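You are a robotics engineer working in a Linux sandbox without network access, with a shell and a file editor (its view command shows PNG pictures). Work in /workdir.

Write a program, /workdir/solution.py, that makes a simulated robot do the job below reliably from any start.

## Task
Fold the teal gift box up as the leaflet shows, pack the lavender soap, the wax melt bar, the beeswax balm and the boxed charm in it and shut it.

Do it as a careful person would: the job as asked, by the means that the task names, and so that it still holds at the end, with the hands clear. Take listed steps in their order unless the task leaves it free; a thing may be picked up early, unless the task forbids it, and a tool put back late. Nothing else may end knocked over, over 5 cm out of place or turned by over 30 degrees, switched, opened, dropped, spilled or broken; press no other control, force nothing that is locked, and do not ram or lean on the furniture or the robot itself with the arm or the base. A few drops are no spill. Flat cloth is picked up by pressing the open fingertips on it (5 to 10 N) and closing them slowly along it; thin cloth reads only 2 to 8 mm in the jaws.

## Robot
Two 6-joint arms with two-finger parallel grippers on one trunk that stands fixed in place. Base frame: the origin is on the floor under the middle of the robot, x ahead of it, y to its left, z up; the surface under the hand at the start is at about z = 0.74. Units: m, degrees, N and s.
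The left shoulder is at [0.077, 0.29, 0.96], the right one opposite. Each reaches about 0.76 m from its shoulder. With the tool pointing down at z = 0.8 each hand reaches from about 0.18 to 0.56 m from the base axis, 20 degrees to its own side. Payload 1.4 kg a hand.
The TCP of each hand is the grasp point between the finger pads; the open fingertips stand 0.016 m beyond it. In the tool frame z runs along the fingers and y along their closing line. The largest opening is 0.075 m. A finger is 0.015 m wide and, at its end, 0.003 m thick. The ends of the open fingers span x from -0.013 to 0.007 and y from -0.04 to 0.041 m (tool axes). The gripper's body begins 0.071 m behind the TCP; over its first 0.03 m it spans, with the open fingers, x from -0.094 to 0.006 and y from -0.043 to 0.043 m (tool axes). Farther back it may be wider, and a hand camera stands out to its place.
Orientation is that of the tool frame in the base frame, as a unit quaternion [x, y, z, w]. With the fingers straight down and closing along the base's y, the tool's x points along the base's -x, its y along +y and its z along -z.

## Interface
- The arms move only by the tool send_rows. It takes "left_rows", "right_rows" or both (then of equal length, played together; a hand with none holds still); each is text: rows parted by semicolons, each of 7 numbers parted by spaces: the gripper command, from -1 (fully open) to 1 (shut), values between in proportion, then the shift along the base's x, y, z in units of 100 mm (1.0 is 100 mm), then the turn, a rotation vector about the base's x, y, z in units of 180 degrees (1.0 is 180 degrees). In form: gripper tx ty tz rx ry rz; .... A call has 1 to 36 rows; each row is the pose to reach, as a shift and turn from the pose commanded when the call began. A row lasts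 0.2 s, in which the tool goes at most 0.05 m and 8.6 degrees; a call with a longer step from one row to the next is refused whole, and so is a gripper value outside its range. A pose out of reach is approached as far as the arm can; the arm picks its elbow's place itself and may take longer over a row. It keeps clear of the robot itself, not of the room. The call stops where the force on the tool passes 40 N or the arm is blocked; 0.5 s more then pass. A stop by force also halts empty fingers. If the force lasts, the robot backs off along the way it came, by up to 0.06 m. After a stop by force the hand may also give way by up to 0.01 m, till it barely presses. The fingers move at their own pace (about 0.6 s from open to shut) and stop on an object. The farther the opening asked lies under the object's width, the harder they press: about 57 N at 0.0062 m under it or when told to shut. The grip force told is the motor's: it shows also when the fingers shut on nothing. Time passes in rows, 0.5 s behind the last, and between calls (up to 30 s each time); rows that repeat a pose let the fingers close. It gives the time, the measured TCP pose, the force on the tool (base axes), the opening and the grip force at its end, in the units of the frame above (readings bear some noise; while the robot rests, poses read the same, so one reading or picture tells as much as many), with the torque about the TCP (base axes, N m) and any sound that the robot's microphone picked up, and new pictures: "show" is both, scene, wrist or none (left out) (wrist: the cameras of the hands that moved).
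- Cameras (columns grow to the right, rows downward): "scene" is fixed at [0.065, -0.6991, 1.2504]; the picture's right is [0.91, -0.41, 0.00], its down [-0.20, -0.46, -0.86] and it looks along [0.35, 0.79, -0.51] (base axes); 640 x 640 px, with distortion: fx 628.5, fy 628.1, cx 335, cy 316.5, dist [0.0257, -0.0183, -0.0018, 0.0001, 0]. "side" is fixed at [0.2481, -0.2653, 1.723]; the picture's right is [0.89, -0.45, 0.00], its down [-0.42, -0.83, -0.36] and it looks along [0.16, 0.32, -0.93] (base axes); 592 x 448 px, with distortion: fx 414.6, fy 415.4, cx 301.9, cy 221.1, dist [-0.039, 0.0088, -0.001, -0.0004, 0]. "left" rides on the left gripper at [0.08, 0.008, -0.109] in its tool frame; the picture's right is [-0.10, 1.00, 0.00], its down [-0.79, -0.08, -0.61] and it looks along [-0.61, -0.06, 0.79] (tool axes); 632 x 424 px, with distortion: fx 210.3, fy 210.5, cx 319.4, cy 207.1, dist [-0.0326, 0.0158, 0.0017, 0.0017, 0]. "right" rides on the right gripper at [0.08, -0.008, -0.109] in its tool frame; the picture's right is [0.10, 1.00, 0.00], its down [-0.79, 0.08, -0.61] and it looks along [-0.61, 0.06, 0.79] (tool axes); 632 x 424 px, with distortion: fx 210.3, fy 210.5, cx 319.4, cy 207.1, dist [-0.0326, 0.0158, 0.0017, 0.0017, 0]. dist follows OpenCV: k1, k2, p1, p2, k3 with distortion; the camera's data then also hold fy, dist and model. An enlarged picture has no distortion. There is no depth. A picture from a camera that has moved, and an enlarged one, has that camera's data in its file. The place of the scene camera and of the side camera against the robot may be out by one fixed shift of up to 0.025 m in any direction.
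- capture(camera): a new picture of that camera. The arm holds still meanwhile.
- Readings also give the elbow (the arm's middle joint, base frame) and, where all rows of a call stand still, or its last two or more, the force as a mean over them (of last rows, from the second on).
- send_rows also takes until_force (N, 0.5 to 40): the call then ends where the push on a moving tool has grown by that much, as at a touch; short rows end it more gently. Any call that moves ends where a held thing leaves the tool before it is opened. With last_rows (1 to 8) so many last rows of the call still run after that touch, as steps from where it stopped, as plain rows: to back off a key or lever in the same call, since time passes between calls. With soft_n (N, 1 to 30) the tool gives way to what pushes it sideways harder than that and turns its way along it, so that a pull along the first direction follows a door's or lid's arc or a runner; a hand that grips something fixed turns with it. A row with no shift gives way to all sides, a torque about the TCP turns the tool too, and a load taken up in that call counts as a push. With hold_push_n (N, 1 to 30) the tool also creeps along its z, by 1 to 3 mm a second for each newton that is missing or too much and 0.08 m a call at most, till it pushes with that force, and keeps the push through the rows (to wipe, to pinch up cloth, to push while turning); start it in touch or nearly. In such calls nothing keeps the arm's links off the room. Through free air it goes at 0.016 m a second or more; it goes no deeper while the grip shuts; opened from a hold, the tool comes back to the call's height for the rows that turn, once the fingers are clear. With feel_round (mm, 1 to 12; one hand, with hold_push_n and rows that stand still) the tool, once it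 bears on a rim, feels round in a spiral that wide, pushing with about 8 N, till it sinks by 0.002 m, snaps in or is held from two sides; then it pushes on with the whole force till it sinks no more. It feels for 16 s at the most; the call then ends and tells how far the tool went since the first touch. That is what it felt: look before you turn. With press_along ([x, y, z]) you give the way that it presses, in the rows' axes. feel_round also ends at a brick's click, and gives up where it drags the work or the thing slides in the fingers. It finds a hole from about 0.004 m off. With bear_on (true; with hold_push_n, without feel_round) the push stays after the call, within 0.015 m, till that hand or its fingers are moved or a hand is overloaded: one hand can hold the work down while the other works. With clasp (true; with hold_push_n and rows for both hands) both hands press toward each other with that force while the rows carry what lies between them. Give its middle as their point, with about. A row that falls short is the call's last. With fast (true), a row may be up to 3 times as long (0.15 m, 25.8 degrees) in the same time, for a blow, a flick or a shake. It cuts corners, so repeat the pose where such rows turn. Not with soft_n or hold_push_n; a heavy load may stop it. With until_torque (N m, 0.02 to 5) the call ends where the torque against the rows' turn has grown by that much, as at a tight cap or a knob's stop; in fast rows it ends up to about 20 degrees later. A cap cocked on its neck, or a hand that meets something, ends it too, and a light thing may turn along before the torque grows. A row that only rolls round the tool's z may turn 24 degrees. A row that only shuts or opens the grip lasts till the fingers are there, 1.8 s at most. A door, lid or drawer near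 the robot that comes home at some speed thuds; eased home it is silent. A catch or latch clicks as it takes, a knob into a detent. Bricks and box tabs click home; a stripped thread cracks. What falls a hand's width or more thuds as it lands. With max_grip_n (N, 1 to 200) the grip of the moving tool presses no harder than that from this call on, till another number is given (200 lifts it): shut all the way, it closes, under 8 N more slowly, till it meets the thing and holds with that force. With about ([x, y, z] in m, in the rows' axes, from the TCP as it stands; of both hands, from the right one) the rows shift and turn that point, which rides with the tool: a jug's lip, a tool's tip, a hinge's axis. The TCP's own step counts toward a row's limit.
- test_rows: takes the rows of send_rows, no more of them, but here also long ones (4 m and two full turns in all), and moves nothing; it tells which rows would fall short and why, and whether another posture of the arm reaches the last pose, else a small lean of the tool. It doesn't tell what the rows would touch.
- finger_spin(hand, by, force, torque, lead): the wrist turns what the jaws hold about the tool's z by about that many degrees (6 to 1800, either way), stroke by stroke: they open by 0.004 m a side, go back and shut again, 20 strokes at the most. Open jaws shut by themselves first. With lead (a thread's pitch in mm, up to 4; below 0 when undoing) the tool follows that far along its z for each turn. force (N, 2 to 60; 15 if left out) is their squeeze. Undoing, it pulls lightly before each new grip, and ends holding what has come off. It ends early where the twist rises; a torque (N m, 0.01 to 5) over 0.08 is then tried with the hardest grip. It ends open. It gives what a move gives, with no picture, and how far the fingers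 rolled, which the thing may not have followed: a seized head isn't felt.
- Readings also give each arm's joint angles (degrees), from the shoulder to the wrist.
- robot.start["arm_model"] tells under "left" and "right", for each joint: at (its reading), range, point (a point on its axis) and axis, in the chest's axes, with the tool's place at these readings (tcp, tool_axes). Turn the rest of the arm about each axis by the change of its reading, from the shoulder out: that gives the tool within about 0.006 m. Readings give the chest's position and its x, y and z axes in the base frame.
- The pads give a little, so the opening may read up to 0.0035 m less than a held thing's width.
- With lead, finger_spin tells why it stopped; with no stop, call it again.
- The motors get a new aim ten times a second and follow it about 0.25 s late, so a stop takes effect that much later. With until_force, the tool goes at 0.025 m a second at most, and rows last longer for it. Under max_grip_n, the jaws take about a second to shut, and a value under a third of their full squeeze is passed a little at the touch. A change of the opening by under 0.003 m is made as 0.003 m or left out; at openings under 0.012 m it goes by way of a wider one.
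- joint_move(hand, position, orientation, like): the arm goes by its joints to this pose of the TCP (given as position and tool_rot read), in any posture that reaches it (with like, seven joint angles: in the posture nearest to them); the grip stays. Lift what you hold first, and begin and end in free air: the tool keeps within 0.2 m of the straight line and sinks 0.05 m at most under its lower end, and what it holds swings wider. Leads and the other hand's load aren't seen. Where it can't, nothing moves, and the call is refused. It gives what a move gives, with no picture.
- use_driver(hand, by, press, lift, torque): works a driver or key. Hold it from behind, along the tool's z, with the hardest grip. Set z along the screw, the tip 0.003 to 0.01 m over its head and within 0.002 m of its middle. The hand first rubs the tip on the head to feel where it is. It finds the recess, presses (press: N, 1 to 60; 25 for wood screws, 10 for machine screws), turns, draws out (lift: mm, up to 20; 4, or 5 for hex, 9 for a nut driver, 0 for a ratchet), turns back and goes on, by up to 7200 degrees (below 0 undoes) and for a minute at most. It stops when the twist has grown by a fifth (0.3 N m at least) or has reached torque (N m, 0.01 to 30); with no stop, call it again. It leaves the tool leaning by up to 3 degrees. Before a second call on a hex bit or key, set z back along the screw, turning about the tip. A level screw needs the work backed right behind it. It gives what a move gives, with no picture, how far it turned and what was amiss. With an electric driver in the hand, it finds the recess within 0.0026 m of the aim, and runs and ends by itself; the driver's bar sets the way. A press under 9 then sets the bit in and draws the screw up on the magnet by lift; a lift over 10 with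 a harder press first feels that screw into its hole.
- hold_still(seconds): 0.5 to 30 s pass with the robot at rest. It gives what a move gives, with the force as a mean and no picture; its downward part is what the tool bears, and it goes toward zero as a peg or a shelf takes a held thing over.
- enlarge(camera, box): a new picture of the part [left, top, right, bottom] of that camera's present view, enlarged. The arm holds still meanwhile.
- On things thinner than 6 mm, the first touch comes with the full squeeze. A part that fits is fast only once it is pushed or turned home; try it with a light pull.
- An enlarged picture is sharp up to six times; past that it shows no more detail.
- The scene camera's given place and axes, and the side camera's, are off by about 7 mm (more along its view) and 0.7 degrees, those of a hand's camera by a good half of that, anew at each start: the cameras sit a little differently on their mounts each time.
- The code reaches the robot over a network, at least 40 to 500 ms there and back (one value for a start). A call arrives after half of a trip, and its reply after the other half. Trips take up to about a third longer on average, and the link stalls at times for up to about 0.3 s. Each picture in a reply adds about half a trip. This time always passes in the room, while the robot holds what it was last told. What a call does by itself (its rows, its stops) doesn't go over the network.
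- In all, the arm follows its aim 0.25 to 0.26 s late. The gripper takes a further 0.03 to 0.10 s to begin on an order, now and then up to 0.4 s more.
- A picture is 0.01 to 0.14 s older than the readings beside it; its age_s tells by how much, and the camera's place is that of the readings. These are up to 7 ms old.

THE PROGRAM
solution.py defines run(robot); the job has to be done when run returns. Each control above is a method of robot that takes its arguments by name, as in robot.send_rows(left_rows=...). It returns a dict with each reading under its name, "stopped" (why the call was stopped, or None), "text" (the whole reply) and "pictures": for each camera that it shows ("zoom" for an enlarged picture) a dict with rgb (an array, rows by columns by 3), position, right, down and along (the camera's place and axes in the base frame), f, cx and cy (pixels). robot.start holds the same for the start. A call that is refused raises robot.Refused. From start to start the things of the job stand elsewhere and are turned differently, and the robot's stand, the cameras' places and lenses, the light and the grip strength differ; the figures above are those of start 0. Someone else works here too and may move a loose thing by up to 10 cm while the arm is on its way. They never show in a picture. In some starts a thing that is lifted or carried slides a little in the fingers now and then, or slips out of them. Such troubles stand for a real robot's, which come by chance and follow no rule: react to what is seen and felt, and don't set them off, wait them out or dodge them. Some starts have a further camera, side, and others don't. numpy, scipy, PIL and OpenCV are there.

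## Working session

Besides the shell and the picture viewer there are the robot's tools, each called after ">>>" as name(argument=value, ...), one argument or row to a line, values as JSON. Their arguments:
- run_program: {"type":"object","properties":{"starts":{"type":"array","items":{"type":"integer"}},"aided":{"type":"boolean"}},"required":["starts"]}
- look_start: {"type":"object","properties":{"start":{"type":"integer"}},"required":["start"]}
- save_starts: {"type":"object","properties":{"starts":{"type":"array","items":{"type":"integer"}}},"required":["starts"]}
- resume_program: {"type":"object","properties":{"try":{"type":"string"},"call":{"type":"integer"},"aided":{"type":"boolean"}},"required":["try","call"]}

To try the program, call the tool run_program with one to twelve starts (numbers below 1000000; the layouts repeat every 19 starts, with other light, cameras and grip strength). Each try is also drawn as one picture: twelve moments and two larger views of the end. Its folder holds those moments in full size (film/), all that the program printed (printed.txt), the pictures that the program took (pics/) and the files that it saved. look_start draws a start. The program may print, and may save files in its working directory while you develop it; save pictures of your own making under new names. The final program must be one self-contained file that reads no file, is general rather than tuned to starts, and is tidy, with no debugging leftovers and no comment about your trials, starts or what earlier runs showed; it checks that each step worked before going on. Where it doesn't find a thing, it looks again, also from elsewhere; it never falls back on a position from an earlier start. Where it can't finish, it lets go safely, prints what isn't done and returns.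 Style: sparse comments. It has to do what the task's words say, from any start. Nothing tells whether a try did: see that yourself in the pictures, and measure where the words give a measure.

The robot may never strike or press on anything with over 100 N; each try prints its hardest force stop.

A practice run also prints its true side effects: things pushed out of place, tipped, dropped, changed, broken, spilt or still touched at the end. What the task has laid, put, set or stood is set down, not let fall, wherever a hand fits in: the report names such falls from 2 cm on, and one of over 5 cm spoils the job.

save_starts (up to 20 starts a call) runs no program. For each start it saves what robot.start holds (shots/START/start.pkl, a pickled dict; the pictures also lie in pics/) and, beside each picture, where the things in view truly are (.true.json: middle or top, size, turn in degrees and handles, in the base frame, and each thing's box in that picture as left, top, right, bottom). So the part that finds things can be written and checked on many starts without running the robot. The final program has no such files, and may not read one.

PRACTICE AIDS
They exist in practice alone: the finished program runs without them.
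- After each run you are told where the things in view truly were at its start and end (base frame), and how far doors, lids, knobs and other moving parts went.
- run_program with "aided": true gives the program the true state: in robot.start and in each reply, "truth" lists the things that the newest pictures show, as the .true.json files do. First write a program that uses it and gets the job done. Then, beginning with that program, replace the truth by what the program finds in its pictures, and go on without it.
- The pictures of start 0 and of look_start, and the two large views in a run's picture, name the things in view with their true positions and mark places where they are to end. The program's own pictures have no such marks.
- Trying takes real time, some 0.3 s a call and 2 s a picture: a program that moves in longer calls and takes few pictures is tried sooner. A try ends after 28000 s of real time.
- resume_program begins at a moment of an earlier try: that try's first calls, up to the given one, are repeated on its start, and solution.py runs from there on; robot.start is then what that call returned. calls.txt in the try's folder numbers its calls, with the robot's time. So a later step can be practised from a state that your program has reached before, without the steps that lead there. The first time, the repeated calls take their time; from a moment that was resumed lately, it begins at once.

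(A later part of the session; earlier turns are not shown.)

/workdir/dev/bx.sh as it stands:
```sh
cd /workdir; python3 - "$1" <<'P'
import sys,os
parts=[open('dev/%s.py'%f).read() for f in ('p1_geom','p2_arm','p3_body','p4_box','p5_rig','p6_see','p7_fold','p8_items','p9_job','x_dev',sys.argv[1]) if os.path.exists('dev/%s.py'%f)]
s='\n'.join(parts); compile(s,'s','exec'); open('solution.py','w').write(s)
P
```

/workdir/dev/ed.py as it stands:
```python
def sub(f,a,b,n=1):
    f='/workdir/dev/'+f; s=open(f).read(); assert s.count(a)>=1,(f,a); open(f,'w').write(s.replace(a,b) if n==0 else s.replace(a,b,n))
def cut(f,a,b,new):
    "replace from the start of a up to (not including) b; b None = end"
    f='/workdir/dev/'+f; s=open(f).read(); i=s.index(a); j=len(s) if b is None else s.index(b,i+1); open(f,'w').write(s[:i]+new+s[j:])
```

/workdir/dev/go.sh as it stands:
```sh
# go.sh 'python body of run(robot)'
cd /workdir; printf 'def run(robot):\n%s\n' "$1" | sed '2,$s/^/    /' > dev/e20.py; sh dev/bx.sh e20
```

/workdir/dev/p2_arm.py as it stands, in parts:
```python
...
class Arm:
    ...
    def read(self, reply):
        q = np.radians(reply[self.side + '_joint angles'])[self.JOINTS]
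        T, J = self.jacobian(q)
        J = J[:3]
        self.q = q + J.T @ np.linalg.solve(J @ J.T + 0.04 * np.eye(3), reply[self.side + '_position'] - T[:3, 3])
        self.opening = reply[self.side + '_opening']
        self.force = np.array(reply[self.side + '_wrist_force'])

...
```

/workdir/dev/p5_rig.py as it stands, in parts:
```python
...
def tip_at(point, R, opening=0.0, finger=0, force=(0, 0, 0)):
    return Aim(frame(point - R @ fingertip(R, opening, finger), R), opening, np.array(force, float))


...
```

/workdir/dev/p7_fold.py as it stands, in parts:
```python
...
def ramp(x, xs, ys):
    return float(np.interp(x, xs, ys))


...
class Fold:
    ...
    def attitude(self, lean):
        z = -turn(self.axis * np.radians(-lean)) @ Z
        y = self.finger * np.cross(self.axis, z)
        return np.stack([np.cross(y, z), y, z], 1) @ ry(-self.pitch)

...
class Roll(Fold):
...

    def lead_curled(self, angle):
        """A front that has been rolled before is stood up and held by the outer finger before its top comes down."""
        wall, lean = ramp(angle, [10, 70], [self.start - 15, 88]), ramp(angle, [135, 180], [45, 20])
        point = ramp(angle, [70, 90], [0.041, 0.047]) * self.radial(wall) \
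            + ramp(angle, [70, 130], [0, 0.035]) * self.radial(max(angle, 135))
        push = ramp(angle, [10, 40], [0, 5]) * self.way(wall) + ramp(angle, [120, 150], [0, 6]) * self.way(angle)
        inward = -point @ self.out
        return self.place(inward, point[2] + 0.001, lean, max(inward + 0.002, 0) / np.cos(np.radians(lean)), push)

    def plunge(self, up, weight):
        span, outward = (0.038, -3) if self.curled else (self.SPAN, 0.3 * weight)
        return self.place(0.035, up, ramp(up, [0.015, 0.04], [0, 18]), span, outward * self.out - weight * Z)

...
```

>>> resume_program(
  try="077_start36",
  call=384,
  aided=true,
)

```text
start 36: the program ran to its end; ended at 758 s after 40 calls; force stops 0; side effects: none; picture: runs/079_start36/film.png
truly, at the start (base frame, m): teal gift box middle [0.385, -0.099, 0.741], turned -98.0 degrees; lavender soap middle [0.408, 0.215, 0.749], turned 133.0 degrees; teal gift box inside top [0.386, -0.099, 0.743], turned -98.0 degrees; wax melt bar middle [0.526, 0.164, 0.748], turned -101.0 degrees; beeswax balm middle [0.377, -0.405, 0.749], turned 98.0 degrees; boxed charm middle [0.496, -0.374, 0.748], turned 131.0 degrees; teal gift box left front ear middle [0.3, 0.028, 0.741], turned to -0.0 degrees (shut 90.0, open 0.0); teal gift box left side middle [0.401, 0.014, 0.741], turned to 0.0 degrees (shut 90.0, open 0.0); teal gift box inner wall middle [0.235, -0.077, 0.741], turned to 0.0 degrees (shut 90.0, open 0.0); teal gift box wall top middle [0.261, -0.081, 0.741], turned to -0.0 degrees (shut 90.0, open 0.0); teal gift box front wall middle [0.286, -0.085, 0.741], turned to -0.0 degrees (shut 90.0, open 0.0); teal gift box left back ear middle [0.498, 0.0, 0.741], turned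 to 0.0 degrees (shut 90.0, open 0.0); teal gift box right front ear middle [0.268, -0.197, 0.741], turned to -0.0 degrees (shut 90.0, open 0.0); teal gift box back wall middle [0.483, -0.113, 0.741], turned to -0.0 degrees (shut 90.0, open 0.0); teal gift box right side middle [0.368, -0.212, 0.741], turned to 0.0 degrees (shut 90.0, open 0.0); teal gift box left lid wing middle [0.593, -0.024, 0.741], turned to 0.0 degrees (shut 90.0, open 0.0)
truly, at the end (base frame, m): teal gift box middle [0.378, 0.017, 0.742], turned -180.0 degrees; lavender soap middle [0.476, 0.316, 0.749], turned 180.0 degrees; teal gift box inside top [0.378, 0.015, 0.743], turned -180.0 degrees; wax melt bar middle [0.323, 0.362, 0.748], turned -180.0 degrees; beeswax balm middle [0.377, -0.405, 0.749], turned 98.0 degrees; boxed charm middle [0.496, -0.374, 0.748], turned 131.0 degrees; teal gift box lid flap middle [0.378, -0.266, 0.742], turned to 0.1 degrees (shut 90.0, open 0.0); teal gift box right lid wing middle [0.294, -0.179, 0.758], turned to 99.9 degrees (shut 90.0, open 0.0); teal gift box inner wall middle [0.377, 0.114, 0.805], turned to 1.5 degrees (shut 90.0, open 0.0); teal gift box lid middle [0.378, -0.176, 0.742], turned to -0.0 degrees (shut 90.0, open 0.0); teal gift box wall top middle [0.377, 0.121, 0.78], turned to 51.8 degrees (shut 90.0, open 0.0); teal gift box left lid wing middle [0.461, -0.179, 0.758], turned to 101.0 degrees (shut 90.0, open 0.0); teal gift box front wall middle [0.378, 0.108, 0.759], turned to 51.7 degrees (shut 90.0, open 0.0); teal gift box right front ear middle [0.314, 0.092, 0.764], turned to 87.0 degrees (shut 90.0, open 0.0); teal gift box left front ear middle [0.441, 0.092, 0.764], turned to 87.0 degrees (shut 90.0, open 0.0);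 teal gift box back wall middle [0.378, -0.082, 0.742], turned to 0.0 degrees (shut 90.0, open 0.0)
truly, parts that move: teal gift box left front ear turns from 90 (shut) to 0 (open) degrees: -0 at the start, -0 to 90.1 on the way, 87 at the end; teal gift box left side turns from 90 (shut) to 0 (open) degrees: 0 at the start, 0 to 89.9 on the way, 89.7 at the end; teal gift box inner wall turns from 90 (shut) to 0 (open) degrees: 0 at the start, 0 to 1.5 on the way, 1.5 at the end; teal gift box wall top turns from 90 (shut) to 0 (open) degrees: -0 at the start, -0 to 93.4 on the way, 51.8 at the end; teal gift box front wall turns from 90 (shut) to 0 (open) degrees: -0 at the start, -0 to 90.6 on the way, 51.7 at the end; teal gift box left back ear turns from 90 (shut) to 0 (open) degrees: 0 at the start, 0 to 85.7 on the way, 85.7 at the end; teal gift box right front ear turns from 90 (shut) to 0 (open) degrees: -0 at the start, -0 to 90.1 on the way, 87 at the end; teal gift box back wall turns from 90 (shut) to 0 (open) degrees: -0 at the start, -0 to -0 on the way, 0 at the end
```

```bash
cd /workdir/runs; d=$(ls -d 079*); cat $d/out.txt | grep -v " look .*[0-9]  $" | cut -c1-170
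```

```text
front left 1.0 (0, 1, 8) pin 0.66 22 [30.  0.] [ 0.12  0.49 -0.87]
389  look r 153/158 [0 1 0] 
393  look l 71/78 [-4  2  0] 
396 lead 30 [-100.97   -4.19   33.36] [0.379, 0.018, 0.741] 180.0 0 fwl=53 wtp=47 lse=89 lfer=87 lber=85 rse=89 rfer=87 rber=91
398 lead 60 [-79.69  -4.6   42.75] [0.379, 0.018, 0.741] 180.0 0 fwl=83 lfer=89 rfer=89
400 lead 90 [-63.08  -1.72  58.78] [0.379, 0.018, 0.741] 180.0 0 fwl=88
402 lead 120 [-50.52  -0.68  73.97] [0.379, 0.018, 0.741] 180.0 0 fwl=87
404 lead 150 [-35.79  -1.25  77.77] [0.379, 0.018, 0.741] 180.0 0 fwl=90 wtp=54
406 lead 180 [-28.24  -1.18  65.8 ] [0.379, 0.018, 0.741] 180.0 0 wtp=70
408 plunge 5 [-24.99  -0.51  55.38] [0.379, 0.018, 0.741] 180.0 0 wtp=86
410 plunge 10 [-25.    -0.9   54.12] [0.379, 0.018, 0.741] 180.0 0 wtp=92
412 plunge 16 [-25.86  -2.22  50.06] [0.379, 0.018, 0.741] 180.0 0 
Mishap: the inner wall does not go down
413 mishap [0.379, 0.018, 0.741] 180.0 0 
GAVE UP fold_front
424 end [0.378, 0.017, 0.742] -180.0 0 fwl=51 wtp=51 lfer=87 llwg=101 rfer=87 rlwg=99
```

```bash
cd /workdir/dev; python3 - <<'E'
exec(open('ed.py').read())
cut('p7_fold.py','    def lead_curled(self',"    def plunge(self",'''    def lead_curled(self, angle):
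        """A front that has been rolled before must be held up by the outer finger while its top comes down."""
        lean, opening = ramp(angle, [130, 180], [45, 18]), ramp(angle, [130, 180], [0.048, 0.038])
        push = -ramp(angle, [10, 60], [0, 4]) * self.out - ramp(angle, [100, 180], [0, 7]) * Z
        point = self.crease + ramp(angle, [10, 130], [0.09, 0.003]) * self.out + 0.023 * Z
        return tip_at(point, self.attitude(lean), opening, self.finger, push)

''')
E
sh go.sh "$(cat /tmp/body.txt)"
```

```text
(no output)
```

>>> resume_program(
  try="077_start36",
  call=384,
  aided=true,
)

```text
start 36: the program ran to its end; ended at 758 s after 38 calls; force stops 0; side effects: none; picture: runs/080_start36/film.png
truly, at the start (base frame, m): teal gift box middle [0.385, -0.099, 0.741], turned -98.0 degrees; lavender soap middle [0.408, 0.215, 0.749], turned 133.0 degrees; teal gift box inside top [0.386, -0.099, 0.743], turned -98.0 degrees; wax melt bar middle [0.526, 0.164, 0.748], turned -101.0 degrees; beeswax balm middle [0.377, -0.405, 0.749], turned 98.0 degrees; boxed charm middle [0.496, -0.374, 0.748], turned 131.0 degrees; teal gift box left front ear middle [0.3, 0.028, 0.741], turned to -0.0 degrees (shut 90.0, open 0.0); teal gift box left side middle [0.401, 0.014, 0.741], turned to 0.0 degrees (shut 90.0, open 0.0); teal gift box inner wall middle [0.235, -0.077, 0.741], turned to 0.0 degrees (shut 90.0, open 0.0); teal gift box wall top middle [0.261, -0.081, 0.741], turned to -0.0 degrees (shut 90.0, open 0.0); teal gift box front wall middle [0.286, -0.085, 0.741], turned to -0.0 degrees (shut 90.0, open 0.0); teal gift box left back ear middle [0.498, 0.0, 0.741], turned to 0.0 degrees (shut 90.0, open 0.0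); teal gift box right front ear middle [0.268, -0.197, 0.741], turned to -0.0 degrees (shut 90.0, open 0.0); teal gift box back wall middle [0.483, -0.113, 0.741], turned to -0.0 degrees (shut 90.0, open 0.0); teal gift box right side middle [0.368, -0.212, 0.741], turned to 0.0 degrees (shut 90.0, open 0.0); teal gift box left lid wing middle [0.593, -0.024, 0.741], turned to 0.0 degrees (shut 90.0, open 0.0)
truly, at the end (base frame, m): teal gift box middle [0.381, 0.018, 0.742], turned 179.0 degrees; lavender soap middle [0.476, 0.316, 0.749], turned 180.0 degrees; teal gift box inside top [0.381, 0.016, 0.743], turned 179.0 degrees; wax melt bar middle [0.323, 0.362, 0.748], turned -180.0 degrees; beeswax balm middle [0.377, -0.405, 0.749], turned 98.0 degrees; boxed charm middle [0.496, -0.374, 0.748], turned 131.0 degrees; teal gift box wall top middle [0.382, 0.091, 0.787], turned to 79.7 degrees (shut 90.0, open 0.0); teal gift box inner wall middle [0.382, 0.087, 0.766], turned to 99.3 degrees (shut 90.0, open 0.0); teal gift box front wall middle [0.382, 0.094, 0.764], turned to 89.5 degrees (shut 90.0, open 0.0); teal gift box right front ear middle [0.319, 0.092, 0.764], turned to 89.6 degrees (shut 90.0, open 0.0); teal gift box right back ear middle [0.314, -0.054, 0.764], turned to 91.2 degrees (shut 90.0, open 0.0); teal gift box left back ear middle [0.446, -0.058, 0.764], turned to 85.7 degrees (shut 90.0, open 0.0); teal gift box back wall middle [0.38, -0.082, 0.742], turned to 0.1 degrees (shut 90.0, open 0.0); teal gift box right side middle [0.29, 0.019, 0.764], turned to 90.3 degrees (shut 90.0, open 0.0); teal gift box left side middle [0.472, 0.016, 0.764], turned to 90.3 degrees (shut 90.0, open 0.0); teal gift box lid middle [0.378, -0.176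, 0.742], turned to -0.1 degrees (shut 90.0, open 0.0)
truly, parts that move: teal gift box left front ear turns from 90 (shut) to 0 (open) degrees: -0 at the start, -0 to 90 on the way, 89.6 at the end; teal gift box left side turns from 90 (shut) to 0 (open) degrees: 0 at the start, 0 to 90.3 on the way, 90.3 at the end; teal gift box inner wall turns from 90 (shut) to 0 (open) degrees: 0 at the start, 0 to 110.3 on the way, 99.3 at the end; teal gift box wall top turns from 90 (shut) to 0 (open) degrees: -0 at the start, -0 to 98.4 on the way, 79.7 at the end; teal gift box front wall turns from 90 (shut) to 0 (open) degrees: -0 at the start, -0 to 90.6 on the way, 89.5 at the end; teal gift box left back ear turns from 90 (shut) to 0 (open) degrees: 0 at the start, 0 to 85.7 on the way, 85.7 at the end; teal gift box right front ear turns from 90 (shut) to 0 (open) degrees: -0 at the start, -0 to 90 on the way, 89.6 at the end; teal gift box back wall turns from 90 (shut) to 0 (open) degrees: -0 at the start, -0 to 4.8 on the way, 0.1 at the end
```

```bash
cd /workdir/runs; d=$(ls -d 080*); cat $d/out.txt | grep -v " look .*[0-9]  $" | cut -c1-170
```

```text
front left 1.0 (0, 1, 8) pin 0.66 22 [30.  0.] [ 0.12  0.49 -0.87]
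389  look r 152/157 [0 1 0] 
393  look l 77/82 [-3  1  0] 
396 lead 30 [-116.68   -3.77   56.97] [0.379, 0.018, 0.741] 180.0 0 fwl=45 wtp=47 lse=89 lfer=86 lber=85 rse=89 rfer=86 rber=91
398 lead 60 [-91.17  -4.19  60.45] [0.379, 0.018, 0.741] 180.0 0 fwl=60
400 lead 90 [-67.62  -3.58  64.5 ] [0.379, 0.018, 0.741] 180.0 0 fwl=78 wtp=52 lfer=88 rfer=88
402 lead 120 [-48.43  -4.61  60.54] [0.379, 0.018, 0.741] 180.0 0 fwl=90 wtp=60 iwl=2
404 lead 150 [-36.45  -3.54  51.34] [0.379, 0.018, 0.741] 180.0 0 wtp=83 iwl=5
406 lead 180 [-37.1   -3.82  36.74] [0.379, 0.018, 0.741] 180.0 0 wtp=97 iwl=14
408 plunge 5 [-34.8   -3.77  30.46] [0.379, 0.018, 0.741] 180.0 0 iwl=22
410 plunge 10 [-35.64  -4.55  19.27] [0.379, 0.018, 0.741] 180.0 0 iwl=37
413 squeezed 0.0189
414   leaned 0.0122 [array([-1.2,  5.2,  9.7]), array([-0.8, -2.4, 19. ])]
416 squeezed 0.0085
417   leaned 0.0104 [array([-6.3, 10.1, 11.4]), array([-1.2, -4.2, 19.5])]
! 418  ['heard: click, click']
421  look l 40/42 [-1 -1  1] fwl=87/90
checkpoint fold_front call 421 t 757.6
422 end [0.381, 0.018, 0.742] 179.0 0 fwl=89 wtp=79 iwl=99 lse=90 lfer=89 lber=85 rse=90 rfer=89 rber=91
```

```bash
cd /workdir/dev; sh bx.sh e16; cp p*.py bak5/; tail -2 ../solution.py
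```

```text
def run(robot): run_steps(Dev(robot))
```

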